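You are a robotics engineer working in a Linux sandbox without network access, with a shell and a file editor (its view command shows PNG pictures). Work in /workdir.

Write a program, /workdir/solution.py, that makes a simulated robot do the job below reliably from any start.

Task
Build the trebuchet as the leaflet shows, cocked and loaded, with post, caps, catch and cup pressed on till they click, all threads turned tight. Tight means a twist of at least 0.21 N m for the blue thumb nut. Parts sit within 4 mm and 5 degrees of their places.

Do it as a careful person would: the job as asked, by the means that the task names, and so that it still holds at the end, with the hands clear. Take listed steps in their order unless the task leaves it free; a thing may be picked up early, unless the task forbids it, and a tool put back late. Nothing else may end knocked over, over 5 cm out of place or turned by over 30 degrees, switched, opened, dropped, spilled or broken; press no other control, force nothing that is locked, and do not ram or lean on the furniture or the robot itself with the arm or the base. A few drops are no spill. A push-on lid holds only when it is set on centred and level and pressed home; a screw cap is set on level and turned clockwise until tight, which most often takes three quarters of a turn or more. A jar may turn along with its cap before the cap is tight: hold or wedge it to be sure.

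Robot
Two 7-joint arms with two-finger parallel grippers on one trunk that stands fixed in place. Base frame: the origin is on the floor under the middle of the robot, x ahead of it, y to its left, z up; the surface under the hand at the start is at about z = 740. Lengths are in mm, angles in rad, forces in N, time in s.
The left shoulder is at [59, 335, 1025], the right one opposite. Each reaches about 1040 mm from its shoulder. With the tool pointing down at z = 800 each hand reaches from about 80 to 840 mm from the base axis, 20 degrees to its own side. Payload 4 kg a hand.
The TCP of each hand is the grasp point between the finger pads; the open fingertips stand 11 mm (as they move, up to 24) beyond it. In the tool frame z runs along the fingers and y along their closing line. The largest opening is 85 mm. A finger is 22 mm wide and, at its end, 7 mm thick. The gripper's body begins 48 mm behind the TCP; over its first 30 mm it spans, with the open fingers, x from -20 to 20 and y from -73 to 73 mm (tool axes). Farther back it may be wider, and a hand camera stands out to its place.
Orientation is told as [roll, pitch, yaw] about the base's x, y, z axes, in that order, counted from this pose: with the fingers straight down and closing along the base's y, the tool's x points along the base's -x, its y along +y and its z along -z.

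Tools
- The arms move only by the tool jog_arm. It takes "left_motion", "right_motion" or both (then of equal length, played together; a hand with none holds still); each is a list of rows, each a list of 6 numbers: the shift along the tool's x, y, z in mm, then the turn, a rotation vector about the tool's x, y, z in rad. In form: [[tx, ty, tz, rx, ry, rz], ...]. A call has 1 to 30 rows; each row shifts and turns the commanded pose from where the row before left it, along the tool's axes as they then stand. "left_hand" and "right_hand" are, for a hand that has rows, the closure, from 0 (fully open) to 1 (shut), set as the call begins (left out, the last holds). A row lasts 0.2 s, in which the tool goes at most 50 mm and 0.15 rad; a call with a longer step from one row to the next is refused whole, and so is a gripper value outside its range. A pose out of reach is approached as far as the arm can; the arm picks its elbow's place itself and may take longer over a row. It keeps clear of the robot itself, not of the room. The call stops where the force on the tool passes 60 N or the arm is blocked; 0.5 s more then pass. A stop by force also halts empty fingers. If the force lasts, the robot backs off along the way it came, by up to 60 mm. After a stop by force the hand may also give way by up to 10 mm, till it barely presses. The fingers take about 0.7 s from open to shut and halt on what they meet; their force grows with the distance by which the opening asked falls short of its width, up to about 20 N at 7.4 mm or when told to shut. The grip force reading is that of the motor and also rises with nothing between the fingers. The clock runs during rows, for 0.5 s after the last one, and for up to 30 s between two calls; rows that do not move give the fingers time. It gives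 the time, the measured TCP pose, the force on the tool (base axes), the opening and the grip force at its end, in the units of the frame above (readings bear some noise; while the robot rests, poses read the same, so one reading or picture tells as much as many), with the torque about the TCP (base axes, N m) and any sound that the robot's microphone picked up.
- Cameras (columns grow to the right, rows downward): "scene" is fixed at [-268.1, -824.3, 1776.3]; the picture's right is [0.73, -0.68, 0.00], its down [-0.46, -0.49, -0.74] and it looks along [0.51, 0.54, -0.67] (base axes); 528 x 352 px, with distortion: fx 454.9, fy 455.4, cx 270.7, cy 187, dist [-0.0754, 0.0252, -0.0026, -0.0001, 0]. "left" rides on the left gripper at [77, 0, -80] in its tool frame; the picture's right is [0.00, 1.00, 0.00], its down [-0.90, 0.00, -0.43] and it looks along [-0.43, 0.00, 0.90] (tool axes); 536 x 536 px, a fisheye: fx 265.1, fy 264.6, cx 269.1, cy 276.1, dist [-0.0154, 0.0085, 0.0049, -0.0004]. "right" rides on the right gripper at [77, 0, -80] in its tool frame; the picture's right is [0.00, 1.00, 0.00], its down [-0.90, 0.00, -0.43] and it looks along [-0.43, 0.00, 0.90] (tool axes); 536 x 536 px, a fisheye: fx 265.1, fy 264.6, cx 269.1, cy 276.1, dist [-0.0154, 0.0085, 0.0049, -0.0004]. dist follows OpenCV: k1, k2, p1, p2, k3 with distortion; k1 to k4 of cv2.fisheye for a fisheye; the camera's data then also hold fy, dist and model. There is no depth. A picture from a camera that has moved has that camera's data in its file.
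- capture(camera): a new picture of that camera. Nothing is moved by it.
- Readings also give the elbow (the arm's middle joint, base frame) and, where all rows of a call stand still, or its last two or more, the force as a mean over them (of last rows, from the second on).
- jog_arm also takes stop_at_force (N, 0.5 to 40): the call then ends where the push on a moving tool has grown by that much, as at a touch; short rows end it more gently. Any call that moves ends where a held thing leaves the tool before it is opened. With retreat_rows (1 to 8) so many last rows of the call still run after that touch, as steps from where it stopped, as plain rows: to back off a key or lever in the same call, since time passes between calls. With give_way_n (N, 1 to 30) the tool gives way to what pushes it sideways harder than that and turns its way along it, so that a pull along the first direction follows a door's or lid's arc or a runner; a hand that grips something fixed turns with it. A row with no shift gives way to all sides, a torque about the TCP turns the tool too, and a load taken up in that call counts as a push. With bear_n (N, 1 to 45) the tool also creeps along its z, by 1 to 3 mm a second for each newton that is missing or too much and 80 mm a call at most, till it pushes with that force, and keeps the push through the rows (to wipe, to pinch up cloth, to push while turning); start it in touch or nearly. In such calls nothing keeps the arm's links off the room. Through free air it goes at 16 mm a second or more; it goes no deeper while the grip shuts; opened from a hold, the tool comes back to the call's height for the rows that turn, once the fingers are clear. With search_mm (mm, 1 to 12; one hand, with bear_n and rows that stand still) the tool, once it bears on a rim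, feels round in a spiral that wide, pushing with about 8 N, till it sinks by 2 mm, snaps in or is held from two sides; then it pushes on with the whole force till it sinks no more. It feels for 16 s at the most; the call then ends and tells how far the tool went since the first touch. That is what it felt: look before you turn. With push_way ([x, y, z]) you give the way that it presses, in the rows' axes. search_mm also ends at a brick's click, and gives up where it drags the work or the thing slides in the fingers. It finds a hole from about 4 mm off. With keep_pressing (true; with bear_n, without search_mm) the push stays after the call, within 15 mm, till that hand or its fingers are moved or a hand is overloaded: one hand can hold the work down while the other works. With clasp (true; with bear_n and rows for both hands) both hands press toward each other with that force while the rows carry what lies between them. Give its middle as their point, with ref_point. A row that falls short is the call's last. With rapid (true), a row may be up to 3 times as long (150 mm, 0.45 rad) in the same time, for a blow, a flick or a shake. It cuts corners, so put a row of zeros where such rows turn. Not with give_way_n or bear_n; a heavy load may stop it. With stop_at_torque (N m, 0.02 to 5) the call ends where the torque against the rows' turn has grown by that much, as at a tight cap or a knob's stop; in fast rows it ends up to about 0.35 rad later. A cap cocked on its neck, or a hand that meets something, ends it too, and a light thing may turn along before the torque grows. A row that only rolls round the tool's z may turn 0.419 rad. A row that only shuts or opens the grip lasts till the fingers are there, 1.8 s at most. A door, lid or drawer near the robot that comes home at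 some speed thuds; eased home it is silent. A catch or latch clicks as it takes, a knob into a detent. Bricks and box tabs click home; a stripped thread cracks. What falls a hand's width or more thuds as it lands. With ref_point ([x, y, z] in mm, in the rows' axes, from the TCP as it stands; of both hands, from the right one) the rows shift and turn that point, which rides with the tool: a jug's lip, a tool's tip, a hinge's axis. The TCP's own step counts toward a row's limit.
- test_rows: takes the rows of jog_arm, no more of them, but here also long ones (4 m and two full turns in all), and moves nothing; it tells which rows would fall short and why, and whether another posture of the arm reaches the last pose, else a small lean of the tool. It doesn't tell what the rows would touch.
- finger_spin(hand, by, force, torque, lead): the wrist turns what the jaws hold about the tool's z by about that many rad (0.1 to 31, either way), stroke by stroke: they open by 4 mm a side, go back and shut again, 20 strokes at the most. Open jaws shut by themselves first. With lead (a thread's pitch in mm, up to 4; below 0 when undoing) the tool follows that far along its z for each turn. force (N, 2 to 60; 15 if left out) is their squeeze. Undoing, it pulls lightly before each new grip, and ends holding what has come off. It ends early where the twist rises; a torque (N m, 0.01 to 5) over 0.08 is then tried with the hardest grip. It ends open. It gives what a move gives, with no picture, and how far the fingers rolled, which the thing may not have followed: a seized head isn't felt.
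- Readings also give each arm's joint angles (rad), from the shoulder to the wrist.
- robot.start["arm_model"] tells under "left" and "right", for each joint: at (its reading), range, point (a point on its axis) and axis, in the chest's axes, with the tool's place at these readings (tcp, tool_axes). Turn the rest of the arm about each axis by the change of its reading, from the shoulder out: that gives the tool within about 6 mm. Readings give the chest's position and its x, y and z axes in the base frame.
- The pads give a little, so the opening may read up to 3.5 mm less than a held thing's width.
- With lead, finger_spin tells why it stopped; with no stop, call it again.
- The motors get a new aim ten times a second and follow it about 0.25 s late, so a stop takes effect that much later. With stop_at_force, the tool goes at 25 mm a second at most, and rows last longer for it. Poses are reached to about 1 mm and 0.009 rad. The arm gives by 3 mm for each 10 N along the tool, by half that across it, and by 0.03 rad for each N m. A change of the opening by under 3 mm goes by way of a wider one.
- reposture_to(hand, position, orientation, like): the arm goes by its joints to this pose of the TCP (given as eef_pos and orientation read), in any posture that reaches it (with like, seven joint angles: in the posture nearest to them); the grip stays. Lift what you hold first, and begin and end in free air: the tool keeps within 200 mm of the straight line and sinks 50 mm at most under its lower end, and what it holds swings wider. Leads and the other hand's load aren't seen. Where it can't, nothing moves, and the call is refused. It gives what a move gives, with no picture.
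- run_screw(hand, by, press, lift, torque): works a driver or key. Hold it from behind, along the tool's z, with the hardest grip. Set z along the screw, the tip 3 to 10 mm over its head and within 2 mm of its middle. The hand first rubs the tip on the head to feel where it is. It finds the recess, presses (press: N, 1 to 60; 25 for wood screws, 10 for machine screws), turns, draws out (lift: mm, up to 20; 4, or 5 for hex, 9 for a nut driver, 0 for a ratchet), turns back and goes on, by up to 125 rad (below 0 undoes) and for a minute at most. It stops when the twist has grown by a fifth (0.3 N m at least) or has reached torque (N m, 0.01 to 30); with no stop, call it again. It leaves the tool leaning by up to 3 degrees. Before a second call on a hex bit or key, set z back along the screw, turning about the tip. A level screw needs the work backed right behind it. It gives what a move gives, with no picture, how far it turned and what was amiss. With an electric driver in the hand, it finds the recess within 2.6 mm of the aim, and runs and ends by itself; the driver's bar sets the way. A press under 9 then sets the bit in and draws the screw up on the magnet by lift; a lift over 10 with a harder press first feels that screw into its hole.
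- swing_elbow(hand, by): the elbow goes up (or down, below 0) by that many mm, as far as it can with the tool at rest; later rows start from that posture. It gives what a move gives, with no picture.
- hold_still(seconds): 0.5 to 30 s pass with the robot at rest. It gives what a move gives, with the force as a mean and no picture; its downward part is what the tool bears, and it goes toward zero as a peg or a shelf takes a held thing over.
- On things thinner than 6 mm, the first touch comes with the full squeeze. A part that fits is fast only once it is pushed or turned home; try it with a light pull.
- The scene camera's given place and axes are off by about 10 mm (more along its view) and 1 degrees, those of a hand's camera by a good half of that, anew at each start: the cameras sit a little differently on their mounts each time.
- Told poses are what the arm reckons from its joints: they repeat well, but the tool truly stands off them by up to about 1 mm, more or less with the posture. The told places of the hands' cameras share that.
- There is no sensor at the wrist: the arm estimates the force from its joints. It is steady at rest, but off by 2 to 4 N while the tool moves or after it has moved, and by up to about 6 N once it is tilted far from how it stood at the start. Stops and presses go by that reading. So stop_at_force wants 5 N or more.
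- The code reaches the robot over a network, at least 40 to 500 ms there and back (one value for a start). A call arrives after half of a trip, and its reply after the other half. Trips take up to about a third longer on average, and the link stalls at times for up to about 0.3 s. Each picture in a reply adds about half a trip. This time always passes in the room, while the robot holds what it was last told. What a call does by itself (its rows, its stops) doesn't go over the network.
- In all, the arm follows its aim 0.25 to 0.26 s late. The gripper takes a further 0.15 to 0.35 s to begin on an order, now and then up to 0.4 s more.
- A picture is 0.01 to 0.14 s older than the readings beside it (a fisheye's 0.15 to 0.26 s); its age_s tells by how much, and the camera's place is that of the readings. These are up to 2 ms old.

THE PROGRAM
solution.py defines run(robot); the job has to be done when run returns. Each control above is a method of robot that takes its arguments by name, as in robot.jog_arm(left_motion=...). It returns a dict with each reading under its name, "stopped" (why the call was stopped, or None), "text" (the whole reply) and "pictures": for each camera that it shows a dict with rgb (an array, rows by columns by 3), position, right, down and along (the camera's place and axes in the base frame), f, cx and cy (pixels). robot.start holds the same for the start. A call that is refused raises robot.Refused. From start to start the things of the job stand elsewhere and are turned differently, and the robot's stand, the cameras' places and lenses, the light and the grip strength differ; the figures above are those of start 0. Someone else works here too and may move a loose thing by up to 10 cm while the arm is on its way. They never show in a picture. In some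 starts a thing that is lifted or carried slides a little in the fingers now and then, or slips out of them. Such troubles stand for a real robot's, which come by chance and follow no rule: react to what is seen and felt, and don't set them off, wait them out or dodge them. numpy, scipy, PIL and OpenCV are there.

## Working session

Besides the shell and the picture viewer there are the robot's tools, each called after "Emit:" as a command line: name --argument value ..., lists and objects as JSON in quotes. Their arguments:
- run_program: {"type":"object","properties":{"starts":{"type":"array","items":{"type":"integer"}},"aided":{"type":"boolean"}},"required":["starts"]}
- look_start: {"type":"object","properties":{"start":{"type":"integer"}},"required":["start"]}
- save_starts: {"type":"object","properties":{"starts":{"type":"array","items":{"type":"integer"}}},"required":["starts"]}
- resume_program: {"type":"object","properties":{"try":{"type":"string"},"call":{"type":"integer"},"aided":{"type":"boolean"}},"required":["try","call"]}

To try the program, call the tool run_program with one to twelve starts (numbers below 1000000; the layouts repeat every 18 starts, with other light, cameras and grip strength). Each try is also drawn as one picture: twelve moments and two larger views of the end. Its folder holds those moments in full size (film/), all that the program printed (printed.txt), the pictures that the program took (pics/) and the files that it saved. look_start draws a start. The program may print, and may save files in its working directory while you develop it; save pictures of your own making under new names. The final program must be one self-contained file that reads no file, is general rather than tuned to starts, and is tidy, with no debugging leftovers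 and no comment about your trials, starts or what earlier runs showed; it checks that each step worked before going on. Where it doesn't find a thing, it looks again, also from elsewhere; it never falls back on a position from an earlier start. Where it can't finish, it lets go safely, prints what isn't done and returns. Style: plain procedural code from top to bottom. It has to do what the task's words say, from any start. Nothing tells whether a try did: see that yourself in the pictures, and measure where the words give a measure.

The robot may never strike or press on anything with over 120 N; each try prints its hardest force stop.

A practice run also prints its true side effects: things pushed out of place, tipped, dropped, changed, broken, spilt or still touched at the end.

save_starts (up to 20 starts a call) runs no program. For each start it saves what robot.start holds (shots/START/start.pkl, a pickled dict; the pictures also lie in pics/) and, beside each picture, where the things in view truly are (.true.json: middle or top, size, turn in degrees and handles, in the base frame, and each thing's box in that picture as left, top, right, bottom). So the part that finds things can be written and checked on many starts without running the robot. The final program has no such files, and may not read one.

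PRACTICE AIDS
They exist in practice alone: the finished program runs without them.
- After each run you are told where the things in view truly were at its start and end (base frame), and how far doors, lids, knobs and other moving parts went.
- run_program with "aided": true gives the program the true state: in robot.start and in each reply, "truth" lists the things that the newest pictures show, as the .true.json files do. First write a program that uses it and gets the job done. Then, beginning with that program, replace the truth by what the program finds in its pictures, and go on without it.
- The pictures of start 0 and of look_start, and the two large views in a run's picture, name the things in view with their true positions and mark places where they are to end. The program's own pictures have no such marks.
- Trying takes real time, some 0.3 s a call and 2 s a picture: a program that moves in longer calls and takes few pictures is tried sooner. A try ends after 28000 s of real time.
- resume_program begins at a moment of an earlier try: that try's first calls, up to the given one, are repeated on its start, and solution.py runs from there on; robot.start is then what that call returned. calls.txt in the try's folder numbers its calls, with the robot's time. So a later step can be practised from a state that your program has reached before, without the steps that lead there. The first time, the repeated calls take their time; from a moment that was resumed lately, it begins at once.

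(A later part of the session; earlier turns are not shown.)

```bash
cd /workdir && cat dev/p7_job.py dev/hooks.py; cat tools/mk.sh tools/pr.sh tools/v.py
```

```text
# ---------------------------------------------------------------- looking round
# Stations for the camera: x and y from the base (y toward the hand's own side), z, and the hand's yaw in degrees.
OUTLOOKS = [(-60, 370, 1010, 30), (-70, 110, 990, 0), (-40, 90, 985, 90), (30, 340, 1020, 130), (-70, 150, 1000, 180)]
CLOSE_UPS = [(-20, 30, 830, 180), (20, 30, 830, 0)]
STOCK = ('base leaflet rack tower tower post arm rest ball cup catch cap cap tie tie nut block block disc disc disc '
         'ring').split()
WORK_AREA = (330, 580)
GOOD = 0.3


def tour(job, hand, centre, stations):
    take_turn(job, hand)
    views, s = [], SIDE[hand]
    for x, y, z, yaw in stations:
        travel(job, hand, in_reach(hand, (centre[0] + x, centre[1] + s * y, z), s * np.radians(yaw)), above=20, width=85)
        views.append(look(job, hand))
    return views


def first(job, kind):
    return next(t for t in job['things'] if t['kind'] == kind)


def search_table(job, thing, views):
    """Seeks a thing all over the work area, first where and how it is likeliest to be."""
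    kind, centre, near = thing['kind'], first(job, 'base')['T'][:2, 3], dict(tower='rack', rest='arm').get(thing['kind'])
    near = first(job, near)['T'] if near else None
    T, quality = None, 0.0
    if kind == 'leaflet':
        T, quality = find(job, thing, views, centre + (300, 0), (120, 200))
    elif kind == 'tower' and near is not None:
        seeds = [near @ frame(rx(lean), (0, y, 10)) for y in (-35, 35) for lean in np.arange(-3, 4) * 0.05]
        T, quality = judge(job, thing, views, seeds, LEANING)
    elif kind == 'rest' and near is not None:
        T, quality = find(job, thing, views, near[:2, 3], (110, 110))
    for tumbled in (False, True)[:1 + (kind in PINCHES)]:
        if quality < GOOD + 0.1 * tumbled and kind != 'rest':
            T, quality = max((T, quality), find(job, thing, views, centre, WORK_AREA, tumbled), key=lambda found: found[1])
    thing['T'] = T if quality > GOOD - 0.1 * (kind not in PINCHES) else None


def survey(job):
    """Finds the base, learns from it how the two cameras sit, and finds everything else."""
    base, centre = first(job, 'base'), np.array([550.0, 0])
    views = {hand: [make_view(job['robot'].start['pictures'][hand], hand, opening(job, hand), MOUNT)] for hand in SIDE}
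    for _ in range(3):
        for hand in SIDE:
            job['table'][hand] = table_colour(views[hand])
            for view in views[hand]:
                view['table'] = job['table'][hand]
        T, quality = find(job, base, views['left'] + views['right'], centre, (220, 300))
        if len(views['left']) > 1 and T is not None:
            worst = 1.0
            for hand in SIDE:
                job['mount'][hand], T, support = max([calibrate(views[hand], T @ frame(R)) for R in (np.eye(3), HALF)],
                                                     key=lambda found: found[2])
                worst = min(worst, support)
            if worst > 0.45:
                base['T'] = T
                break
        centre = T[:2, 3] if quality > 0.1 else centre
        views = {hand: tour(job, hand, centre, OUTLOOKS) for hand in SIDE}
    if base['T'] is None:
        return False
    for view in views['left'] + views['right']:
        view['cam'] = view['tool'] @ job['mount'][view['hand']]
    for thing in job['things'][1:]:
        search_table(job, thing, views['left'] + views['right'])
    job['hull'] = cv2.convexHull(np.array([middle(t)[:2] for t in others_than(job, None)], np.float32))
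    for hand in ('right', 'left'):
        mount, T, support = calibrate(views[hand] + tour(job, hand, base['T'][:2, 3], CLOSE_UPS), base['T'])
        if support > 0.45:
            job['mount'][hand], base['T'] = mount, T
    return True


def carry_base(job, T):
    """Takes the base to be at T, lying level, with all that is built on it."""
    base = first(job, 'base')
    change = frame(rz(np.arctan2(T[1, 0], T[0, 0])), (T[0, 3], T[1, 3], TABLE)) @ inv(base['T'])
    for thing in [base] + job['built']:
        thing['T'] = change @ thing['T']


def seek(job, hand, thing, centre):
    """Looks for a thing that is not where it was: from three sides round the centre, then over the whole table."""
    thing['T'] = None
    rise(job, hand, max(0, 950 - job['aim'][hand][2, 3]))
    views, bearing = [], np.arctan2(centre[1] - 335 * SIDE[hand], centre[0] - 59)
    for winding in (0.7, 2.7, 4.7)[::1 if posture(hand, job['aim'][hand])[3] < 2.7 else -1]:
        travel(job, hand, in_reach(hand, (centre[0], centre[1], 950), bearing + SIDE[hand] * winding), above=40, width=85)
        views.append(look(job, hand))
    T, quality = find(job, thing, views, centre, (150, 150), tumbled=True)
    if quality > GOOD + 0.1:
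        thing['T'] = T
    else:
        search_table(job, thing, views + look_everywhere(job))


def look_everywhere(job):
    return [view for hand in SIDE for view in tour(job, hand, first(job, 'base')['T'][:2, 3], OUTLOOKS)]


# ---------------------------------------------------------------- taking a part
BACK = shift(z=-60)


def aimed(job, hand, T):
    """What to ask for so that the tool, which stands a little off its aim, comes to T."""
    now, aim = tool(job, hand), job['aim'][hand]
    return frame(aim[:3, :3] @ now[:3, :3].T @ T[:3, :3], T[:3, 3] + (aim - now)[:3, 3])


def arrived(job, hand):
    miss = inv(job['aim'][hand]) @ tool(job, hand)
    return length(miss[:3, 3]) < 5 and length(rotvec(miss[:3, :3])) < 0.04


def holds(job, hand, width):
    return abs(opening(job, hand) - width + 0.5) < min(4.0, 0.45 * width)


def take(job, part, plan):
    """Takes a part up as planned. False if it is not in the hand, and has to be planned for anew."""
    hand, grip, width, kind = plan['hand'], plan['reach'], plan['width'], part['kind']
    sigma = LEANING if kind in ('tower', 'arm') or 0.03 < tilt(kind, part['T']) < 1.5 else FLAT
    part['T'] = plan['start']
    take_turn(job, hand)
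    there = travel(job, hand, part['T'] @ grip @ BACK, above=8, width=width + TO_TAKE)
    views = [look(job, hand)]
    if not (there and arrived(job, hand)):
        return back_off(job, hand, part['T'] @ grip)
    T, quality = judge(job, part, views, [part['T']], sigma)
    if quality < 0.45:
        T, quality = max((T, quality + 0.05), find(job, part, views, middle(part), (110, 110)), key=lambda found: found[1])
    if quality < GOOD + 0.05:
        seek(job, hand, part, middle(part))
        return False
    change, part['T'] = inv(part['T'] @ grip) @ T @ grip, T
    if length(change[:3, 3]) > 6 or length(rotvec(change[:3, :3])) > 0.12:
        return False

    target = aimed(job, hand, part['T'] @ grip)
    move(job, hand, target @ BACK, 12)
    move(job, hand, target, 5, stop_at_force=8)
    if length((tool(job, hand) - part['T'] @ grip)[:3, 3]) > 3.5:
        return back_off(job, hand, part['T'] @ grip)
    views.append(look(job, hand))
    blockers = solids_of(others_than(job, part))
    T, support = fit(views, SHAPES[kind], part['T'], sigma, blockers, (4, 2.5, 1.5, 1.5))
    if fit(views[1:], SHAPES[kind], T, sigma, blockers, (1.5,))[1] < 0.2:
        move(job, hand, job['aim'][hand] @ BACK, 12)
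        return False
    part['T'] = T
    if abs((inv(tool(job, hand)) @ T @ grip)[1, 3]) > 1.2:
        move(job, hand, aimed(job, hand, T @ grip), 2, stop_at_force=8)
    set_opening(job, hand, 0)
    command(job, 'hold_still', seconds=0.5)
    if not holds(job, hand, width):
        let_go(job, hand, width + TO_TAKE)
        return back_off(job, hand, part['T'] @ grip)

    off = inv(grip) @ inv(T) @ tool(job, hand)
    part['grip'] = plan['grip'] @ frame(ry(rotvec(off[:3, :3])[1]), off[:3, 3] * (1, 0, 1))
    closing = tool(job, hand)[:3, 1]
    move(job, hand, shift(*20 * unit(UP - closing * closing[2])) @ job['aim'][hand], 2.5)
    return True


def let_go(job, hand, width):
    set_opening(job, hand, width)
    move(job, hand, job['aim'][hand] @ shift(z=-15), 5)
    move(job, hand, job['aim'][hand] @ shift(z=-45), 15)


def back_off(job, hand, tried):
    job['failed'][hand].append(tried)
    job['aim'][hand] = tool(job, hand)
    move(job, hand, job['aim'][hand] @ shift(z=-40), 12)
    return False


def see_in_hand(job, hand, part, view):
    """Fits a held part anew; it may have slid or swung between the pads."""
    form, here = SHAPES[part['kind']], view['tool']
    blockers, axes = solids_of(others_than(job, part)), here @ shift(z=15)
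    down = -unit(UP - here[:3, 1] * here[2, 1])

    def attempt(T):
        return fit([view], form, T, (0.5, 0.3, 2, 0.01, 0.04, 0.01), blockers, (4, 2.5, 1.5, 1.5), axes)

    was = here @ inv(part['grip'])
    T, support = attempt(was)
    slid = max([attempt(shift(*d * down) @ was) for d in (3.5, 7, 11, 15, 19, 24)], key=lambda found: found[1])
    if slid[1] > support + 0.03:
        T, support = slid
    for _ in range(3 * (support < 0.55)):
        near = [frame(ry(s * 5 / form['radius'])) for s in (-1, 1)] + [shift(s * 3) for s in (-1, 1)]
        better = max([attempt(axes @ D @ inv(axes) @ T) for D in near], key=lambda found: found[1])
        if better[1] < support + 0.04:
            break
        T, support = better
    part['T'], part['grip'] = T, inv(T) @ here
    return support


# ---------------------------------------------------------------- putting a part in its place
# The leaflet's steps: the part, its place on the base, the step whose part it sits on, and whether it clicks.
STEPS = [
    ('block', shift(146.3, 0, 15.2), None, False), ('block', shift(-146.3, 0, 15.2), None, False),
    ('tower', shift(-50, 35, 15.2), None, False), ('tower', shift(-50, -35, 15.2), None, False),
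    ('tie', frame(rz(np.pi / 2), (-101.2, 0, 45)), None, False), ('tie', frame(rz(np.pi / 2), (1.2, 0, 45)), None, False),
    ('post', shift(95, 0, 15.2), None, True),
    ('arm', shift(15, 0, 160.3), None, False),
    ('catch', shift(95, 0, 160), 6, True), ('cap', shift(-50, 35, 165), 2, True), ('cap', shift(-50, -35, 165), 3, True),
    ('disc', shift(-115, 0, 172.7), 7, False), ('disc', shift(-115, 0, 181.7), 7, False),
    ('disc', shift(-115, 0, 190.7), 7, False),
    ('nut', shift(-115, 0, 207.2), 7, False),
    ('cup', shift(150.3, 0, 169.3), 7, True),
    ('ball', shift(150.3, 0, 188), 15, False)]
NUT_TRAVEL = 7.3


def seat_in_view(job, view, part, step):
    """Where a step's part belongs, going by the base and by what it sits on as this view shows them."""
    base, (_, place, on, _) = first(job, 'base'), step
    T, support = fit([view], SHAPES['base'], base['T'], (3, 3, 0.3, 5e-4, 5e-4, 0.02), solids_of(others_than(job, base)))
    if support < 0.3:
        return base['T'] @ place
    carry_base(job, T)
    seat = T @ place
    if on is not None:
        under, start = job['built'][on], T @ STEPS[on][1]
        form = SHAPES[under['kind']]
        near = length(apply(start, form['pts']) - seat[:3, 3]) < 50
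        form = dict(form, pts=form['pts'][near], tan=form['tan'][near],
                    rods=[rod for rod in form['rods'] if length(apply(start, rod[0]) - seat[:3, 3]) < 50])
        U, support = fit([view], form, start, (1.5, 1.5, 0.02, 1e-4, 1e-4, 1e-4), solids_of(others_than(job, under)),
                         (4, 2.5, 1.5, 1.5))
        if support > 0.3:
            seat = shift(*(U - start)[:3, 3]) @ seat
    return seat


def press(job, hand, force, **options):
    job['aim'][hand] = tool(job, hand)
    play(job, hand, [job['aim'][hand]] * 4, bear_n=force, push_way=(-job['aim'][hand][2, :3]).tolist(), **options)


def put(job, part, plan, step):
    """Carries the held part to its goal and seats it. False if it left the hand on the way."""
    hand, goal, width, skin = plan['hand'], plan['goal'], plan['width'], SHAPES[part['kind']]['skin']
    clicks, alike = bool(step and step[3]), step and inv(first(job, 'base')['T'] @ step[1]) @ goal
    entry = max(0, -headroom(terrain(job, part), np.c_[skin, np.zeros(len(skin))], goal)[1])
    travel(job, hand, shift(z=entry + 24) @ goal @ part['grip'], part=part)
    job['heard'], tries = '', 0
    for _ in range(9):
        view = look(job, hand)
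        if not holds(job, hand, width):
            return False
        see_in_hand(job, hand, part, view)
        if step:
            goal = seat_in_view(job, view, part, step) @ alike
        off = (part['T'] @ inv(goal))[:3] @ np.r_[apply(goal, SHAPES[part['kind']]['middle']), 1] - apply(goal, SHAPES[part['kind']]['middle'])
        if tries and off[2] < 1.5 and length(off) < 3 and not clicks or tries == 4:
            break
        if tries and off[2] < entry + 3 and not (off[2] < 2.5 and length(off) < 3.5):
            move(job, hand, shift(z=entry + 10 - off[2]) @ job['aim'][hand], 4)
            continue
        if off[2] > 2.5:
            target = aimed(job, hand, goal @ part['grip'])
            move(job, hand, shift(z=max(entry + 4, min(off[2], entry + 12))) @ target, 6)
            if length(off[:2]) > 5 or off[2] > entry + 45:
                continue
            move(job, hand, shift(z=-1.5) @ target, 2.5, stop_at_force=6)
        seat, tries = (goal @ part['grip'])[2, 3], tries + 1
        if step and holds(job, hand, width) and (clicks or tool(job, hand)[2, 3] > seat + 1.5):
            press(job, hand, 10 + 2 * tries if clicks else 8)
            if tool(job, hand)[2, 3] > seat + 3 and 'snap' not in job['heard'] and tries > 1:
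                press(job, hand, 12 if clicks else 8, search_mm=3)
        if not holds(job, hand, width):
            return False
        if not step or ('snap' in job['heard'] if clicks else tool(job, hand)[2, 3] < seat + 1.5):
            break
    part['T'] = tool(job, hand) @ inv(part['grip'])
    let_go(job, hand, width + TO_LEAVE)
    return True


def is_seated(job, hand, part, step):
    """Looks whether a part that has been let go sits in its place."""
    view = look(job, hand)
    seat = seat_in_view(job, view, part, step)
    T, quality = judge(job, part, [view], [part['T'], shift(z=5) @ part['T']], (1.5, 1.5, 1.5, 0.02, 0.02, 0.03))
    if quality < 0.2:
        return False
    off = apply(T, SHAPES[part['kind']]['middle']) - apply(seat, SHAPES[part['kind']]['middle'])
    return length(off) < 3.2 and (part['kind'] == 'ball' or min(turn_between(part['kind'], T, seat), 9) < 0.07
                                  or len(ALIKE[part['kind']]) > 20 and tilt(part['kind'], T) < 0.07)


def tighten(job, nut):
    """Turns the nut down the stud till it is tight."""
    step, width = STEPS[14], PINCHES['nut'][0][2]
    top = nut['T'][:3, 3] + (0, 0, tip_reach(width) + 2.5)
    hand = min(SIDE, key=lambda h: posture(h, upright(top, 0))[0])
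    target = upright(top, posture(hand, upright(top, 0))[1] + SIDE[hand] * 2.7)
    take_turn(job, hand)
    travel(job, hand, target @ shift(z=-35), above=8, width=width + TO_TAKE)
    nut['T'] = seat_in_view(job, look(job, hand), nut, step)
    target[:3, 3] = nut['T'][:3, 3] + (0, 0, tip_reach(width) + 2.5)
    move(job, hand, aimed(job, hand, target), 5, stop_at_force=8)
    turned, tight = 0.0, 0
    while tight < 2 and turned < 60:
        reply = command(job, 'finger_spin', hand=hand, by=3.0 if tight else 20.0, force=60 if tight else 20, lead=1.25,
                        torque=0.29 if tight else 0.25)
        turned += reply['fingers rolled'] + 0.3
        tight = tight + 1 if 'rose' in str(reply['stopped']) else 0
    job['aim'][hand] = tool(job, hand)
    nut['T'] = shift(z=-NUT_TRAVEL) @ nut['T']
    let_go(job, hand, width + TO_TAKE)
    return tight == 2


def build(job, step):
    """Does one step of the leaflet. False if it can't be done."""
    kind, place = step[:2]
    for attempt in range(12):
        loose = [t for t in job['things'] if t['kind'] == kind and not any(t is b for b in job['built'])]
        if all(t['T'] is None for t in loose):
            search_table(job, loose[0], look_everywhere(job))
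            if loose[0]['T'] is None:
                return False
        plans = [(plan_for(job, t, first(job, 'base')['T'] @ place), t) for t in loose if t['T'] is not None]
        plan, part = min(plans, key=lambda p: p[0]['cost'])
        hand = plan['hand']
        if hand is None:
            return False
        if not take(job, part, plan):
            continue
        if not put(job, part, plan, step if plan['final'] else None):
            seek(job, hand, part, tool(job, hand)[:3, 3])
        elif not plan['final']:
            part['detours'] += 1
        elif is_seated(job, hand, part, step):
            part['T'] = first(job, 'base')['T'] @ place
            job['built'].append(part)
            return kind != 'nut' or tighten(job, part)
        else:
            seek(job, hand, part, middle(part))
    return False


def run(robot):
    job = dict(robot=robot, reply=robot.start, heard='', built=[], table={}, mount=dict(left=MOUNT, right=MOUNT),
               failed=dict(left=[], right=[]), things=[dict(kind=kind, T=None, detours=0) for kind in STOCK])
    job['aim'] = {hand: tool(job, hand) for hand in SIDE}
    done = 0
    if survey(job):
        while done < len(STEPS) and build(job, STEPS[done]):
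            done += 1
    for hand in SIDE:
        park(job, hand)
    print('Not done: ' + ', '.join(step[0] for step in STEPS[done:]) if done < len(STEPS) else 'The trebuchet is built.')


# ---- development hooks
import pickle, time, traceback, sys, copy
np.set_printoptions(precision=1, suppress=True, linewidth=200)
_N = dict(look=0, call=0, truth=[], job=None, t0=time.time())
_KIND = {'ballast block': ('block', 15), 'tower frame': ('tower', 80), 'cross tie': ('tie', 4.5), 'throwing arm': ('arm', 27), 'counterweight disc': ('disc', 4.5), 'contest ball': ('ball', 26), 'bearing cap': ('cap', 7.4), 'catch post': ('post', 77.3), 'arm catch': ('catch', 14.3), 'blue thumb nut': ('nut', 7), 'throwing cup': ('cup', 14), 'trebuchet base': ('base', 19.4)}
def _p(T): return 'None' if T is None else f"{T[:3, 3]} y{np.degrees(np.arctan2(T[1, 0], T[0, 0])):.0f} t{np.degrees(np.arccos(np.clip(abs(T[2, 2]), -1, 1))):.1f}"
def _log(*a):
    j = _N['job']; print(f"[{j['reply']['clock']:.0f}s c{_N['call']} v{_N['look']}]", *a); sys.stdout.flush()
def _err(kind, T):
    if T is None: return ''
    c = apply(T, SHAPES[kind]['middle']); tr = [t for t in _N['truth'] if _KIND.get(t['name'], ('',))[0] == kind]
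    if not tr: return ''
    t = min(tr, key=lambda t: length(t['centre'] - c)); return f"err{c - t['centre']}" + (f" tilt{t['tilt']}" if t['tilt'] else '')
def _state(job):
    return dict(things=[{k: v for k, v in t.items()} for t in job['things']], built=[next(i for i, t in enumerate(job['things']) if t is b) for b in job['built']],
                **{k: job.get(k) for k in ('mount', 'table', 'hull', 'failed', 'aim')})
def _wrap(name):
    def deco(f):
        g = globals()[name]; globals()[name] = lambda *a, **k: f(g, *a, **k)
    return deco
@_wrap('command')
def _(g, job, name, **args):
    _N['job'] = job; r = g(job, name, **args); _N['call'] += 1
    s = r['stopped'] or ''
    if r.get('heard') or s and 'changed by as much' not in s or name == 'finger_spin' or 'fell short' in r['text'] or 'search_mm' in args:
        x = [l for l in r['text'].split('\n') if l and not l.startswith(('left_', 'right_', 'chest', 'clock', 'left joints', 'right joints'))]
        _log('   >', name, {k: v for k, v in args.items() if 'motion' not in k and k != 'push_way'}, ' | '.join(x)[:260])
    return r
def look(job, hand):
    command(job, 'hold_still', seconds=0.5); r = job['robot'].capture(camera=hand); _N['call'] += 1; _N['look'] += 1; _N['truth'] = r.get('truth', [])
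    pickle.dump(dict(pic=r['pictures'][hand], hand=hand, truth=_N['truth'], state=_state(job), call=_N['call'], r={k: v for k, v in job['reply'].items() if k not in ('pictures', 'truth', 'text')}), open(f"v{_N['look']:03d}.pkl", 'wb'))
    view = make_view(r['pictures'][hand], hand, opening(job, hand), job['mount'][hand]); view['table'] = job['table'][hand]
    return view
@_wrap('calibrate')
def _(g, views, base):
    m, T, q = g(views, base)
    if q > 0.5 or len(views) > 5: _log('cal', views[0]['hand'], len(views), round(q, 2), m[:3, 3] - MOUNT[:3, 3], np.degrees(rotvec(m[:3, :3] @ MOUNT[:3, :3].T)), _p(T))
    return m, T, q
@_wrap('judge')
def _(g, job, thing, views, seeds, sigma):
    _N['job'] = job; T, q = g(job, thing, views, seeds, sigma); _log('  judge', thing['kind'], len(views), len(seeds), f'q{q:.2f}', _p(T), _err(thing['kind'], T) if len(views) < 4 else ''); return T, q
@_wrap('take')
def _(g, job, part, plan):
    P = plan['start'] @ plan['reach']
    _log('TAKE', part['kind'], plan['hand'], f"cost{plan['cost']:.1f} w{plan['width']} tips{apply(plan['grip'], (0, 0, tip_reach(plan['width'])))}", _p(P), '' if plan['final'] else 'RELAY ' + _p(plan['goal']))
    ok = g(job, part, plan); _log('  taken' if ok else '  NOT TAKEN', opening(job, plan['hand']), (inv(plan['grip']) @ part['grip'])[:3, 3] if ok else ''); return ok
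@_wrap('see_in_hand')
def _(g, job, hand, part, view):
    was = part['grip']; s = g(job, hand, part, view); d = was @ inv(part['grip']); ax = inv(was) @ d @ was
    _log('  inhand', f's{s:.2f}', (inv(part['grip']) - inv(was))[:3, 3], np.degrees(rotvec(inv(part['grip'])[:3, :3] @ was[:3, :3])), _err(part['kind'], part['T'])); return s
@_wrap('seat_in_view')
def _(g, job, view, part, step):
    B = first(job, 'base')['T']; T = g(job, view, part, step); _N['seat'] = T
    _log('  seat', (inv(B @ step[1]) @ T)[:3, 3], 'base moved', (first(job, 'base')['T'] - B)[:2, 3], 'part off', apply(inv(T), middle(part)) - SHAPES[part['kind']]['middle']); return T
@_wrap('move')
def _(g, job, hand, T, step, **o):
    ok = g(job, hand, T, step, **o)
    if 'stop_at_force' in o: _log('  down', 'free' if ok else 'TOUCH', (tool(job, hand) - T)[:3, 3], 'F', np.array(job['reply'][hand + '_force']))
    return ok
@_wrap('press')
def _(g, job, hand, force, **o):
    A = tool(job, hand); g(job, hand, force, **o); _log('  press', force, o, (tool(job, hand) - A)[:3, 3], 'F', np.array(job['reply'][hand + '_force']))
for _name in ('put', 'is_seated', 'tighten', 'seek', 'back_off', 'search_table'):
    @_wrap(_name)
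    def _(g, *a, _name=_name):
        r = g(*a)
        if _name != 'search_table' and (r is not True and r is not np.True_ or _name != 'put'): _log(_name.upper(), r)
        return r
@_wrap('run')
def _(g, robot):
    for h in SIDE: pickle.dump(dict(pic=robot.start['pictures'][h], hand=h, truth=robot.start.get('truth'), r={k: v for k, v in robot.start.items() if k not in ('pictures', 'truth', 'text')}), open(h[0] + 's.pkl', 'wb'))
    try: g(robot)
    except Exception: print(traceback.format_exc())
    print('real', round(time.time() - _N['t0']), 'cpu', round(time.process_time()), 'sim', _N['job']['reply']['clock'], 'looks', _N['look'])
#!/bin/bash
cd /workdir; cat dev/p[1-9]_*.py > solution.py
for f in "$@"; do cat dev/$f.py >> solution.py; done
python3 -m pyflakes solution.py 2>/dev/null; python3 -c "import ast;ast.parse(open('/workdir/solution.py').read())"; wc -l solution.py
#!/bin/bash
# pr.sh [run dir pattern] : compact print
d=$(ls -d /workdir/runs/*${1}* | tail -1); sed 's/  */ /g; s/\[ /[/g; s/ \]/]/g; s/-0\. /0 /g; s/\. / /g; s/\.\]/]/g' $d/printed.txt | cut -c1-${2:-170}
import sys, pickle, time, glob, os
for _p in sorted(glob.glob('/workdir/dev/p[1-9]_*.py')): exec(compile(open(_p).read(), _p, 'exec'))
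np.set_printoptions(precision=2, suppress=True, linewidth=170)
def ld(path, mount=None):
    d = pickle.load(open(path, 'rb')); h = d['hand']
    v = make_view(d['pic'], h, d['r'][h + '_opening'], MOUNT if mount is None else mount[h]); v['name'] = os.path.basename(path)[:-4]; v['rgb'] = d['pic']['rgb']; return v
def survey_set(s):
    D = glob.glob(f'/workdir/runs/006_start{s}')[0]
    return [ld(f'{D}/{h}{n}.pkl') for h in 'lr' for n in 's01234'], pickle.load(open(D + '/truth.pkl', 'rb'))
def pose(x, y, z, deg=0): return frame(rz(np.radians(deg)), (x, y, z))
def yawof(T): return np.degrees(np.arctan2(T[1, 0], T[0, 0]))
def stack(ims, cols):
    h = max(i.shape[0] for i in ims); w = max(i.shape[1] for i in ims)
    ims = [cv2.copyMakeBorder(i, 0, h - i.shape[0] + 2, 0, w - i.shape[1] + 2, cv2.BORDER_CONSTANT) for i in ims]
    while len(ims) % cols: ims.append(ims[0] * 0)
    return np.vstack([np.hstack(ims[i:i + cols]) for i in range(0, len(ims), cols)])
def draw(view, items, size=500, half=None, label=None, centre=None):
    U, W = [np.zeros((0, 2))], [np.zeros(0)]
    for form, T, oth in items:
        pts, slope, off, w = measure(view, form, T, list(oth) + (view['fingers'] if len(form['solids']) > 1 or form['radius'] > 3 else []), 1.5); U.append(pixels(view, pts)); W.append((np.abs(off) < 0.75) * w)
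    U = np.vstack(U); W = np.concatenate(W)
    c = np.array(centre) if centre is not None else (np.round((U.min(0) + U.max(0)) / 2).astype(int) if len(U) and half != 268 else np.array([268, 268]))
    h = half or (int((U.max(0) - U.min(0)).max() / 2 + 12) if len(U) else 268); s = size / 2 / h
    im = cv2.copyMakeBorder(view['soft'][..., ::-1], 400, 400, 400, 400, cv2.BORDER_CONSTANT)[400 + c[1] - h:400 + c[1] + h, 400 + c[0] - h:400 + c[0] + h]
    im = cv2.resize((255 * (im.clip(0, 255) / 255.) ** 0.75).astype(np.uint8), (size, size), interpolation=cv2.INTER_CUBIC)
    for u, w in zip(U, W):
        q = (u - c + h + 0.5) * s - 0.5; cv2.circle(im, (int(q[0] * 8), int(q[1] * 8)), 6, (0, 255, 0) if w > 0.4 else (0, 0, 255), -1, cv2.LINE_AA, 3)
    im = im[::-1, ::-1].copy(); cv2.putText(im, label or view.get('name', ''), (5, 18), 0, 0.55, (0, 255, 255), 2); return im
KIND = {'ballast block': ('block', 15), 'tower frame': ('tower', 80), 'cross tie': ('tie', 4.5), 'throwing arm': ('arm', 26.5), 'counterweight disc': ('disc', 4.5), 'contest ball': ('ball', 26), 'bearing cap': ('cap', 7.4), 'catch post': ('post', 77.3), 'arm catch': ('catch', 14.3), 'blue thumb nut': ('nut', 7), 'throwing cup': ('cup', 14), 'trebuchet base': ('base', 19.4)}
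def true_things(truth):
    out = []
    for t in truth:
        k, hh = KIND[t['name']]; z = t['centre'][2] - hh
        out.append((k, pose(*t['centre'][:2], 740 if abs(z - 740) < 2 else z, t['yaw'])))
    return out
PAL = np.array([(40,0,60),(200,150,110),(170,170,170),(30,30,30),(60,130,100),(200,240,255),(70,130,190),(0,220,0),(255,0,200),(0,0,255),(0,130,255),(0,255,255),(255,0,0)], np.uint8)
def cal_set(s):
    V, truth = survey_set(s); cal = pickle.load(open('/workdir/dev/cal6.pkl', 'rb'))
    for h in ('left', 'right'):
        W = [v for v in V if v['hand'] == h]
        for v in W: v['cam'] = v['tool'] @ cal[s][0][h]
        t = table_colour(W)
        for v in W: v['table'] = t
    return V, truth, cal[s][1]
def survey2(s):
    D = sorted(glob.glob(f'/workdir/runs/02[4-9]_start{s}'))[0]
    return [ld(f'{D}/{h}{n}.pkl') for h in 'lr' for n in 's0123456'], pickle.load(open(D + '/truth.pkl', 'rb'))
def showm(m): return np.r_[m[:3, 3] - MOUNT[:3, 3], np.degrees(rotvec(m[:3, :3] @ MOUNT[:3, :3].T))]
def calset(s):
    V, truth = survey2(s); B = [T for k, T in true_things(truth) if k == 'base'][0]
    for h in ('left', 'right'):
        W = [v for v in V if v['hand'] == h]; m, base, q = calibrate(W, B); t = table_colour(W)
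        for v in W: v['table'] = t
    return V, truth, base
def dimfit(sets, make, p0, steps, sigma=(3, 3, 0.01, 1e-4, 1e-4, 0.05), rounds=3):
    """sets: list of [views, T, blockers]; coordinate descent on summed edge support"""
    p = dict(p0)
    def score(p):
        form = make(**p); tot = n = 0
        for views, T, bl in sets:
            for v in views:
                _, _, off, w = measure(v, form, T, bl + v['fingers'], 2.0); tot += (w * np.exp(-(off / 0.6) ** 2)).sum(); n += len(w)
        return tot / n
    for r in range(rounds):
        for S in sets: S[1], q = fit(S[0], make(**p), S[1], sigma, S[2])
        for k in steps:
            c = [(score(dict(p, **{k: p[k] + d * steps[k] / (1 + r)})), d) for d in (-3, -2, -1, 0, 1, 2, 3)]
            p[k] += max(c)[1] * steps[k] / (1 + r)
        print(round(max(c)[0], 3), {k: round(x, 1) for k, x in p.items()})
    return p
def anyset(s):
    if glob.glob(f'/workdir/runs/024_start{s}'): return calset(s)
    return cal_set(s)
```

```bash
cd /workdir && tools/pr.sh 026 170 | tail -n +40 | cut -c1-150
```

```text
[151s c66 v18] TAKE block left cost3.2 w50 tips[0 0 15] [446.6 -57.4 775.3] y-81 t15.0 
[163s c70 v19] judge block 1 1 q0.72 [442.8 -37.1 754.8] y-128 t90.0 err[-0.4 -0.7 -0.2]
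[168s c72 v19] down free [-0.5 0.7 -0.1] F [-0.1 -0.9 -1]
[174s c77 v20] taken 49.9 [-0.5 0 -0.4]
[186s c81 v21] inhand s0.92 [-1.1 0.1 -0.3] [0.1 0.1 0.2] err[0.1 -0.9 0.6]
[186s c81 v21] seat [0.2 -1 -0.1] base moved [-0.8 -0.2] part off [0.5 0.6 34.7]
[190s c83 v21] down free [-0.5 1.2 2.1] F [-0.3 2.7 0.8]
[195s c88 v22] seat [0.3 -0.1 0.1] base moved [0 -0.3] part off [-0.8 0 0.3]
[195s c88 v22] judge block 1 2 q0.81 [556 80.8 769.6] y-93 t89.2 err[-0.1 -1.4 -0.2]
[195s c88 v22] IS_SEATED True
[195s c88 v22] TAKE tower left cost0.0 w8.2 tips[0 0 121] [643.1 297.4 896.4] y90 t0.4 
[200s c91 v23] judge tower 1 1 q0.82 [643.9 296.3 750.7] y-89 t0.4 err[-0.2 -1.1 0.7]
[204s c93 v23] down free [-0.2 0.1 0.1] F [-1 1 -0.5]
[210s c98 v24] taken 7.7 [0.6 0 -0.3]
[220s c102 v25] inhand s0.90 [1.9 0.4 0.6] [0 0.6 -0.3] err[-1 0.1 3.8]
[220s c102 v25] seat [-0.9 0.3 -0.4] base moved [0.3 0.9] part off [1.8 -1.6 48.9]
[224s c104 v25] down TOUCH [-0.1 0.8 27.7] F [-0.1 1 0.3]
[225s c105 v25] press 8 {} [0.2 -0.1 0] F [-0.9 2 7.1]
[226s c107 v26] inhand s0.88 [0 0.3 -0.2] [-0.2 -0.1 0.2] err[-0.3 -0.2 3.5] tilt1
[226s c107 v26] seat [0.2 0.3 -0.3] base moved [0.2 -0.2] part off [0.9 0.7 25.6]
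[229s c110 v27] inhand s0.89 [0.1 -0.1 -0.3] [0 0 0] err[-0.3 0 3.5] tilt1
[229s c110 v27] seat [-0.1 0.1 -0.3] base moved [0.1 0.1] part off [0.8 0.6 29.6]
[234s c112 v27] down TOUCH [-0.4 0.3 -0.3] F [-0.3 0.7 -0.2]
[235s c113 v27] press 8 {} [0.3 0.2 -0.3] F [-1.9 2 7.9]
[252s c114 v27] > jog_arm {'bear_n': 8, 'search_mm': 3} the left tool went since the first touch: [-0.2, 0.3, -0.3]
[252s c114 v27] press 8 {'search_mm': 3} [-0.2 0.4 -0.1] F [-3.2 -4.2 8.5]
[253s c116 v28] inhand s0.80 [1 0 -1.3] [0 0.2 -0.5] err[0.1 -1.3 4.5]
[253s c116 v28] seat [0.1 -0.1 -0.4] base moved [-0.1 -0.1] part off [0 0.1 4.7]
[257s c119 v29] inhand s0.91 [2.8 0 4.3] [0 1 0.5] err[-0.7 -0.6 0.9] tilt1
[257s c119 v29] seat [-0.1 0 -0.1] base moved [0 0.1] part off [-3.6 1.4 24.8]
[260s c122 v30] inhand s0.90 [0.1 0 -0.3] [0 -0.1 0.1] err[-0.3 -0.9 0.2] tilt1
[260s c122 v30] seat [0.3 0.2 -0.2] base moved [0.2 -0.3] part off [-2.4 1.6 35.2]
[265s c124 v30] down free [1.1 4.1 -3.9] F [-1.8 -0.2 1.6]
[270s c129 v31] seat [-0.2 -0.2 -0.3] base moved [-0.2 0.2] part off [0.1 -0.1 1.3]
[270s c129 v31] judge tower 1 2 q0.88 [591.7 3.9 757.9] y90 t2.3 err[-0.3 0.8 2.9]
[270s c129 v31] IS_SEATED True
[270s c129 v31] TAKE tower left cost0.0 w8.2 tips[0 0 121] [573.2 297.3 896.2] y90 t0.5 
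[280s c133 v32] judge tower 1 1 q0.79 [573.4 296.8 750.5] y-90 t0.2 err[-0.4 -1.4 0.5]
[284s c135 v32] down free [1 -0.2 -0.3] F [0.1 0.4 -1]
[290s c140 v33] taken 7.9 [0 0 -0.8]
[300s c144 v34] inhand s0.89 [1.5 0.4 -0.8] [0 0.4 -0.2] err[-0.1 -0.2 0.3]
[300s c144 v34] seat [0.1 0.2 -0] base moved [0.2 -0.1] part off [1 0.8 50.2]
[306s c146 v34] down free [1 1 2.6] F [-1.5 1.9 2.6]
[312s c151 v35] seat [-0.2 0.1 -0.4] base moved [0 0.1] part off [0 -0.4 1]
[312s c151 v35] judge tower 1 2 q0.80 [521.9 -1.6 754.8] y90 t0.3 err[-0.2 -1.1 -0.2]
[312s c151 v35] IS_SEATED True
[312s c151 v35] TAKE tie left cost3.9 w14.0 tips[0 0 1.9] [484 225.7 766.4] y-143 t0.0 
[317s c154 v36] judge tie 1 1 q0.88 [484.1 225.7 740] y37 t0.0 err[0.1 -1.3 0.6]
[322s c156 v36] down free [1.2 0.6 0.3] F [-0.8 0.7 -1]
[328s c161 v37] taken 14.1 [0.1 0 0.2]
[334s c164 v38] inhand s0.73 [0.8 0.4 -2] [-0.8 0.7 0.1] err[-1.4 -0.7 1.5]
[334s c164 v38] seat [0 -0.2 0.1] base moved [0.2 -0.2] part off [0.4 0.4 45.8]
[338s c166 v38] down TOUCH [0.3 0.6 17.2] F [-1.5 1.7 -0.9]
[340s c167 v38] press 8 {} [0.3 -0.1 -0.3] F [-5.5 4.7 9.1]
[341s c169 v39] inhand s0.81 [0.2 0.1 0] [-0.4 0 -0.1] err[-1.2 -0.9 1.7] tilt1
[341s c169 v39] seat [-0.1 -0.1 0.4] base moved [-0.1 -0.1] part off [-0.4 -0.6 7.8]
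[344s c172 v40] inhand s0.65 [-0.5 0 0.2] [-0.2 -0.3 0.1] err[-0.9 0.1 0.9] tilt1
[344s c172 v40] seat [0.1 0.2 0.2] base moved [0.1 0.2] part off [0.9 -0.8 30.1]
[349s c174 v40] down free [0.3 0.1 -2.9] F [-1.7 1.1 3.2]
[354s c179 v41] seat [-0.2 -0.1 0.1] base moved [-0.2 -0.1] part off [-0.4 0.4 1.6]
[354s c179 v41] judge tie 1 2 q0.82 [556.1 50.8 788.2] y0 t2.2 err[-1.7 -0.2 3.8]
[354s c179 v41] IS_SEATED True
[354s c179 v41] TAKE tie right cost2.9 w14.0 tips[0 0 1.9] [437.7 99.5 766.4] y96 t0.0 
[368s c184 v42] judge tie 1 1 q0.91 [438 99.6 740] y-84 t0.0 err[0 -0.4 0.6]
[372s c186 v42] down free [-0.6 -0.3 -2.5] F [0.6 -1.3 1.2]
[378s c191 v43] taken 14.1 [-0.5 0 0.4]
[387s c195 v44] inhand s0.72 [0.9 -0.4 -0.1] [1.2 -0.5 0.3] err[-1.2 -1.2 1.5]
[387s c195 v44] seat [-0.1 -0.7 -0.1] base moved [-0.1 -0.7] part off [-2.1 -0.9 44]
[392s c197 v44] down TOUCH [-1.3 -0.4 4.3] F [1.7 -1.5 0.8]
[393s c198 v44] press 8 {} [-0.1 0.1 -0.4] F [-1.4 -3 9.3]
[394s c200 v45] inhand s0.74 [1.9 0.2 1.8] [0.6 5.1 -0.6] err[-2.6 -1.4 -0.2] tilt1
[394s c200 v45] seat [0.1 0.2 0.3] base moved [0.1 0.2] part off [-1.6 0.7 -0.1]
[401s c205 v46] seat [0.1 0 -0] base moved [0.1 -0] part off [-1.7 0.9 -0]
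[401s c205 v46] judge tie 1 2 q0.83 [555.6 -51.6 787.4] y0 t0.9 err[-2.3 -1.6 3]
[401s c205 v46] IS_SEATED True
[401s c205 v46] TAKE post right cost0.0 w16 tips[0 0 113] [440.7 7.3 877.5] y166 t0.0 
[407s c209 v47] judge post 1 1 q0.69 [441.4 6.7 740] y75 t0.0 err[0.4 -1.2 0.3]
[411s c211 v47] down free [0.3 -0.1 0.5] F [1.4 -0.3 0.7]
[417s c216 v48] taken 16.1 [-0.5 0 0.3]
[425s c219 v49] inhand s0.77 [0.1 -0.2 -0.1] [0.1 -0.1 -0.1] err[0.2 -1.3 -0.4]
[425s c219 v49] seat [-0.2 0 -0.6] base moved [0 0.2] part off [-0.4 1.3 47.7]
[431s c221 v49] down TOUCH [0.9 0.5 3.4] F [0.2 -0.3 2.3]
[432s c222 v49] > jog_arm {'bear_n': 12} heard: snap
[432s c222 v49] press 12 {} [0.1 -0.1 -1.4] F [0.1 -2.2 8.2]
[438s c227 v50] seat [0 -0.2 -0.4] base moved [-0.2 0] part off [0.1 0.3 0.4]
[438s c227 v50] judge post 1 2 q0.32 [561.4 -144.3 756.1] y-91 t1.9 err[2 -0.1 1.3]
[438s c227 v50] IS_SEATED True
[438s c227 v50] TAKE arm left cost1.4 w16.2 tips[-17.9 0 -3.1] [698 14.2 773] y-89 t15.2 
[453s c232 v51] judge arm 1 1 q0.84 [698.6 -9.8 752.8] y-88 t0.4 err[-0.5 -0.8 1]
[457s c234 v51] down free [-0.2 -1 0.4] F [0.2 0.4 -0.8]
[463s c239 v52] taken 16.1 [-0.7 0 0.6]
[469s c242 v53] inhand s0.92 [-0.6 0.5 -0.3] [-1.4 -0.2 -0.3] err[-0.5 -0.8 0.7]
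[469s c242 v53] seat [-0.6 -0.6 0.1] base moved [-0.7 0.6] part off [0.9 -0.8 38.2]
[474s c244 v53] down free [-0.5 -0.4 3.1] F [-1.6 0.6 3.4]
[480s c249 v54] seat [0.2 0.4 0.2] base moved [0.4 -0.2] part off [0.1 0.2 1.3]
[480s c249 v54] judge arm 1 2 q0.84 [556.9 -65.9 901.1] y-90 t0.7 err[-0.2 -1.1 0.3]
[480s c249 v54] IS_SEATED True
[480s c249 v54] TAKE catch left cost2.1 w5.6 tips[0 1 18.1] [532.4 426.8 781.7] y-83 t15.0 
[486s c252 v55] judge catch 1 1 q0.66 [532.8 422 740] y-172 t0.0 err[-0.2 -1 0.3]
[490s c254 v55] down free [2.4 0 -0.8] F [-1.9 0.2 -0.4]
[496s c259 v56] taken 5.9 [-0.1 0 0.1]
[506s c263 v57] inhand s0.87 [0.5 0.1 -1.8] [0.4 2.6 -0.1] err[-1.2 -0.9 1] tilt1
[506s c263 v57] seat [0.1 -0.8 0] base moved [-0.3 -0.4] part off [0.7 0 34.7]
[510s c265 v57] > jog_arm {'stop_at_force': 6} heard: snap | stopped in row 10 (left hand): the force on the tool changed by as much as was asked; the
[510s c265 v57] down TOUCH [0.9 0.4 1.3] F [-1.5 2.1 -0.8]
[512s c266 v57] press 12 {} [-0.4 -0.1 -0.1] F [-4.5 5.4 10.8]
[517s c271 v58] seat [0.1 0.2 -0.1] base moved [0.3 -0.1] part off [-0.7 0.2 1.6]
[517s c271 v58] judge catch 1 2 q0.73 [556.9 -145.1 900.3] y-90 t3.1 err[-0.7 -0.4 0.6]
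[517s c271 v58] IS_SEATED True
[517s c271 v58] TAKE cap left cost3.3 w34.5 tips[0 0 1.9] [475.5 343 765.2] y-77 t0.0 
[524s c274 v59] judge cap 1 1 q0.90 [475.3 342.9 740] y-168 t0.0 err[-0.7 -1.1 0.4]
[528s c276 v59] down free [-0.9 -0.7 0.3] F [-1.8 0.1 -0.9]
[535s c281 v60] taken 34.3 [0.3 0 0]
[542s c284 v61] inhand s0.83 [-0.3 0.1 -0.3] [-0.1 1.8 -0] err[-0.2 0.3 0.2]
[542s c284 v61] seat [-0.9 0.6 -0.1] base moved [0 0.9] part off [1.9 -1.4 35.9]
[546s c286 v61] > jog_arm {'stop_at_force': 6} heard: snap
[546s c286 v61] down free [0.8 -0.7 2.4] F [0.1 -0.4 2]
[548s c287 v61] press 12 {} [1 0.1 0] F [-0.2 0.6 12.1]
[553s c292 v62] seat [0.6 1.8 -0.1] base moved [0.1 -0.7] part off [-0.7 0.9 0.4]
[553s c292 v62] judge cap 1 2 q0.81 [594.9 -0.7 907] y-88 t0.9 err[0.9 -0.6 1.4] tilt1
[553s c292 v62] IS_SEATED True
[553s c292 v62] TAKE cap left cost4.1 w14.5 tips[0 0 6.1] [735.8 167.5 770.6] y-151 t0.0 
[562s c295 v63] judge cap 1 1 q0.82 [735.5 168.1 740] y30 t0.0 err[-0.5 -0.9 0.4]
[566s c297 v63] down free [0.4 0 0.3] F [0.6 0.2 -0.7]
[572s c302 v64] taken 14.7 [0.1 0 -0.2]
[578s c305 v65] inhand s0.85 [0.5 0.4 -1.6] [-0.1 3 -0.3] err[-0.2 -1.2 1]
[578s c305 v65] seat [-0.5 0.4 0] base moved [0.5 0.4] part off [1.2 -0.2 36.6]
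[583s c307 v65] > jog_arm {'stop_at_force': 6} heard: snap
[583s c307 v65] down free [0.6 -0.4 3.2] F [-1.5 1 5.1]
[584s c308 v65] press 12 {} [0.8 0.2 -0.1] F [-1.7 0.8 11.6]
[590s c313 v66] seat [0.9 -1.5 -0.2] base moved [-0.6 -0.3] part off [-0.5 2.5 1.5]
[590s c313 v66] judge cap 1 2 q0.83 [520.1 -2 907.1] y90 t1.8 err[-0.7 -2.2 1.5]
[590s c313 v66] IS_SEATED True
[590s c313 v66] TAKE disc left cost1.5 w39.5 tips[0 0 3.2] [419.5 -171.6 766] y180 t0.0 
[597s c316 v67] judge disc 1 1 q0.74 [419.4 -171.3 740] y-0 t0.0 err[-0.6 -0.3 0.5]
[602s c318 v67] down free [0.2 0.8 -0.1] F [-0.4 0.9 -0.6]
[608s c323 v68] taken 40.0 [-0.3 0 -0.2]
[619s c327 v69] inhand s0.76 [-0.6 0.3 -0.5] [0.1 -0.6 0] err[-0.3 -1.4 -0.3]
[619s c327 v69] seat [0.4 -0.8 0.1] base moved [-0.2 -0.3] part off [0.6 0.9 67.4]
[625s c329 v69] down free [1.5 0.2 1.5] F [-1.1 0 1.1]
[631s c334 v70] seat [-0.2 -0.1 0.2] base moved [-0.1 0.1] part off [0.2 0.8 0]
[631s c334 v70] judge disc 1 2 q0.86 [556.4 63.6 912.1] y-120 t1.3 err[-0.5 -1.3 -0.4]
[631s c334 v70] IS_SEATED True
[631s c334 v70] TAKE disc right cost1.9 w39.5 tips[0 0 3.2] [721.7 -351.9 766] y105 t0.0 
[645s c339 v71] judge disc 1 1 q0.83 [721.8 -351.4 740] y-75 t0.0 err[-0.2 -1.4 0.5]
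[650s c341 v71] down free [-0.2 0 -0.7] F [1.2 -0.9 1.3]
[656s c346 v72] taken 39.6 [0.1 0 -0.4]
[664s c349 v73] inhand s0.74 [0.6 0.3 -0.7] [0.3 1 -0] err[0.8 -0.2 0.4]
[664s c349 v73] seat [0.8 1 0] base moved [0.5 -0.9] part off [-1.2 -0.5 59.2]
[670s c351 v73] down free [0.8 -0.4 2.2] F [1.9 0.8 3.7]
[675s c356 v74] seat [1.3 -0.2 -0] base moved [-0.2 0.1] part off [-1 0.7 0.7]
[675s c356 v74] judge disc 1 2 q0.76 [557.2 62.4 921.2] y-90 t2.9 err[0.4 -1.5 -0.3]
[675s c356 v74] IS_SEATED True
[675s c356 v74] TAKE disc right cost2.0 w39.5 tips[0 0 3.2] [447.6 -271.7 766] y150 t0.0 
[681s c359 v75] judge disc 1 1 q0.80 [447.3 -271.4 740] y-30 t0.0 err[-0.7 -0.4 0.5]
[685s c361 v75] down free [0.4 -1 -0.4] F [1.5 0.1 0.5]
[692s c366 v76] taken 40.0 [0 0 0.1]
[698s c369 v77] inhand s0.72 [0.4 0.3 -0.2] [0.4 0.5 -0] err[0.6 -1.3 0.6]
[698s c369 v77] seat [-0.6 -0.4 -0.1] base moved [-0.1 0.1] part off [1.6 0.9 49.6]
[704s c371 v77] down free [1.2 -1.5 2.2] F [2.1 -0.2 2.2]
[709s c376 v78] seat [0 0 0.1] base moved [0 -0.4] part off [-0.4 0.6 0.6]
[709s c376 v78] judge disc 1 2 q0.65 [556.8 63.3 929.9] y-90 t2.7 err[0 -1.7 -0.6]
[709s c376 v78] IS_SEATED True
[709s c376 v78] TAKE nut right cost1.4 w29.5 tips[0 0 1.5] [500 -364.9 765.3] y105 t0.0 
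[715s c379 v79] judge nut 1 1 q0.70 [500.1 -364.1 740] y-75 t0.0 
[720s c381 v79] down free [1 -2.1 0.1] F [1.4 -0.9 1.4]
[726s c386 v80] taken 29.7 [-0.3 0 -0.3]
[733s c389 v81] inhand s0.75 [-0.7 0.1 0.3] [0.7 -1.1 0] 
[733s c389 v81] seat [-0.5 -0.1 -0] base moved [0.1 0.3] part off [3 0.3 32.9]
[737s c391 v81] down free [0.9 -1.7 1.4] F [2.5 -0.9 2.8]
[742s c396 v82] seat [-0.5 0 0.1] base moved [0 0.4] part off [0.4 0.4 -0.7]
[742s c396 v82] judge nut 1 2 q0.65 [556.9 66.2 950.4] y-90 t1.4 
[742s c396 v82] IS_SEATED False
[762s c406 v85] judge nut 3 10 q0.10 [704.5 72.2 751.3] y-178 t79.9 
[819s c439 v95] judge nut 13 4 q0.30 [608 550 740] y-0 t0.0 
[819s c439 v95] judge nut 13 9 q0.40 [595.1 539.1 753.8] y101 t77.4 
[819s c439 v95] SEEK None
[819s c439 v95] TAKE nut left cost7.6 w29.5 tips[-11 0 7] [599 540.2 767.8] y12 t12.7 RELAY [456 195.2 754.5] y19 t90.0
[841s c443 v96] judge nut 1 1 q0.18 [597 541.1 754.3] y-157 t82.2 
[841s c443 v96] judge nut 1 4 q0.09 [605.8 549.5 740] y-0 t0.0 
[862s c454 v99] judge nut 3 10 q0.31 [632.3 577.8 751.3] y95 t77.0 
[911s c485 v109] judge nut 13 4 q0.00 [559.5 -146 755.3] y0 t0.0 
[911s c485 v109] judge nut 13 10 q0.10 [605.6 523.3 755.4] y159 t83.7 
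[911s c485 v109] SEEK None
[911s c485 v109] NOT TAKEN 85.1 
[966s c517 v119] judge nut 10 4 q0.29 [609.5 542 740] y0 t0.0 
[966s c517 v119] judge nut 10 9 q0.29 [593.6 532.8 758.5] y98 t84.4 
Not done: nut, cup, ball
real 1484 cpu 88 sim 974.4 looks 119
```

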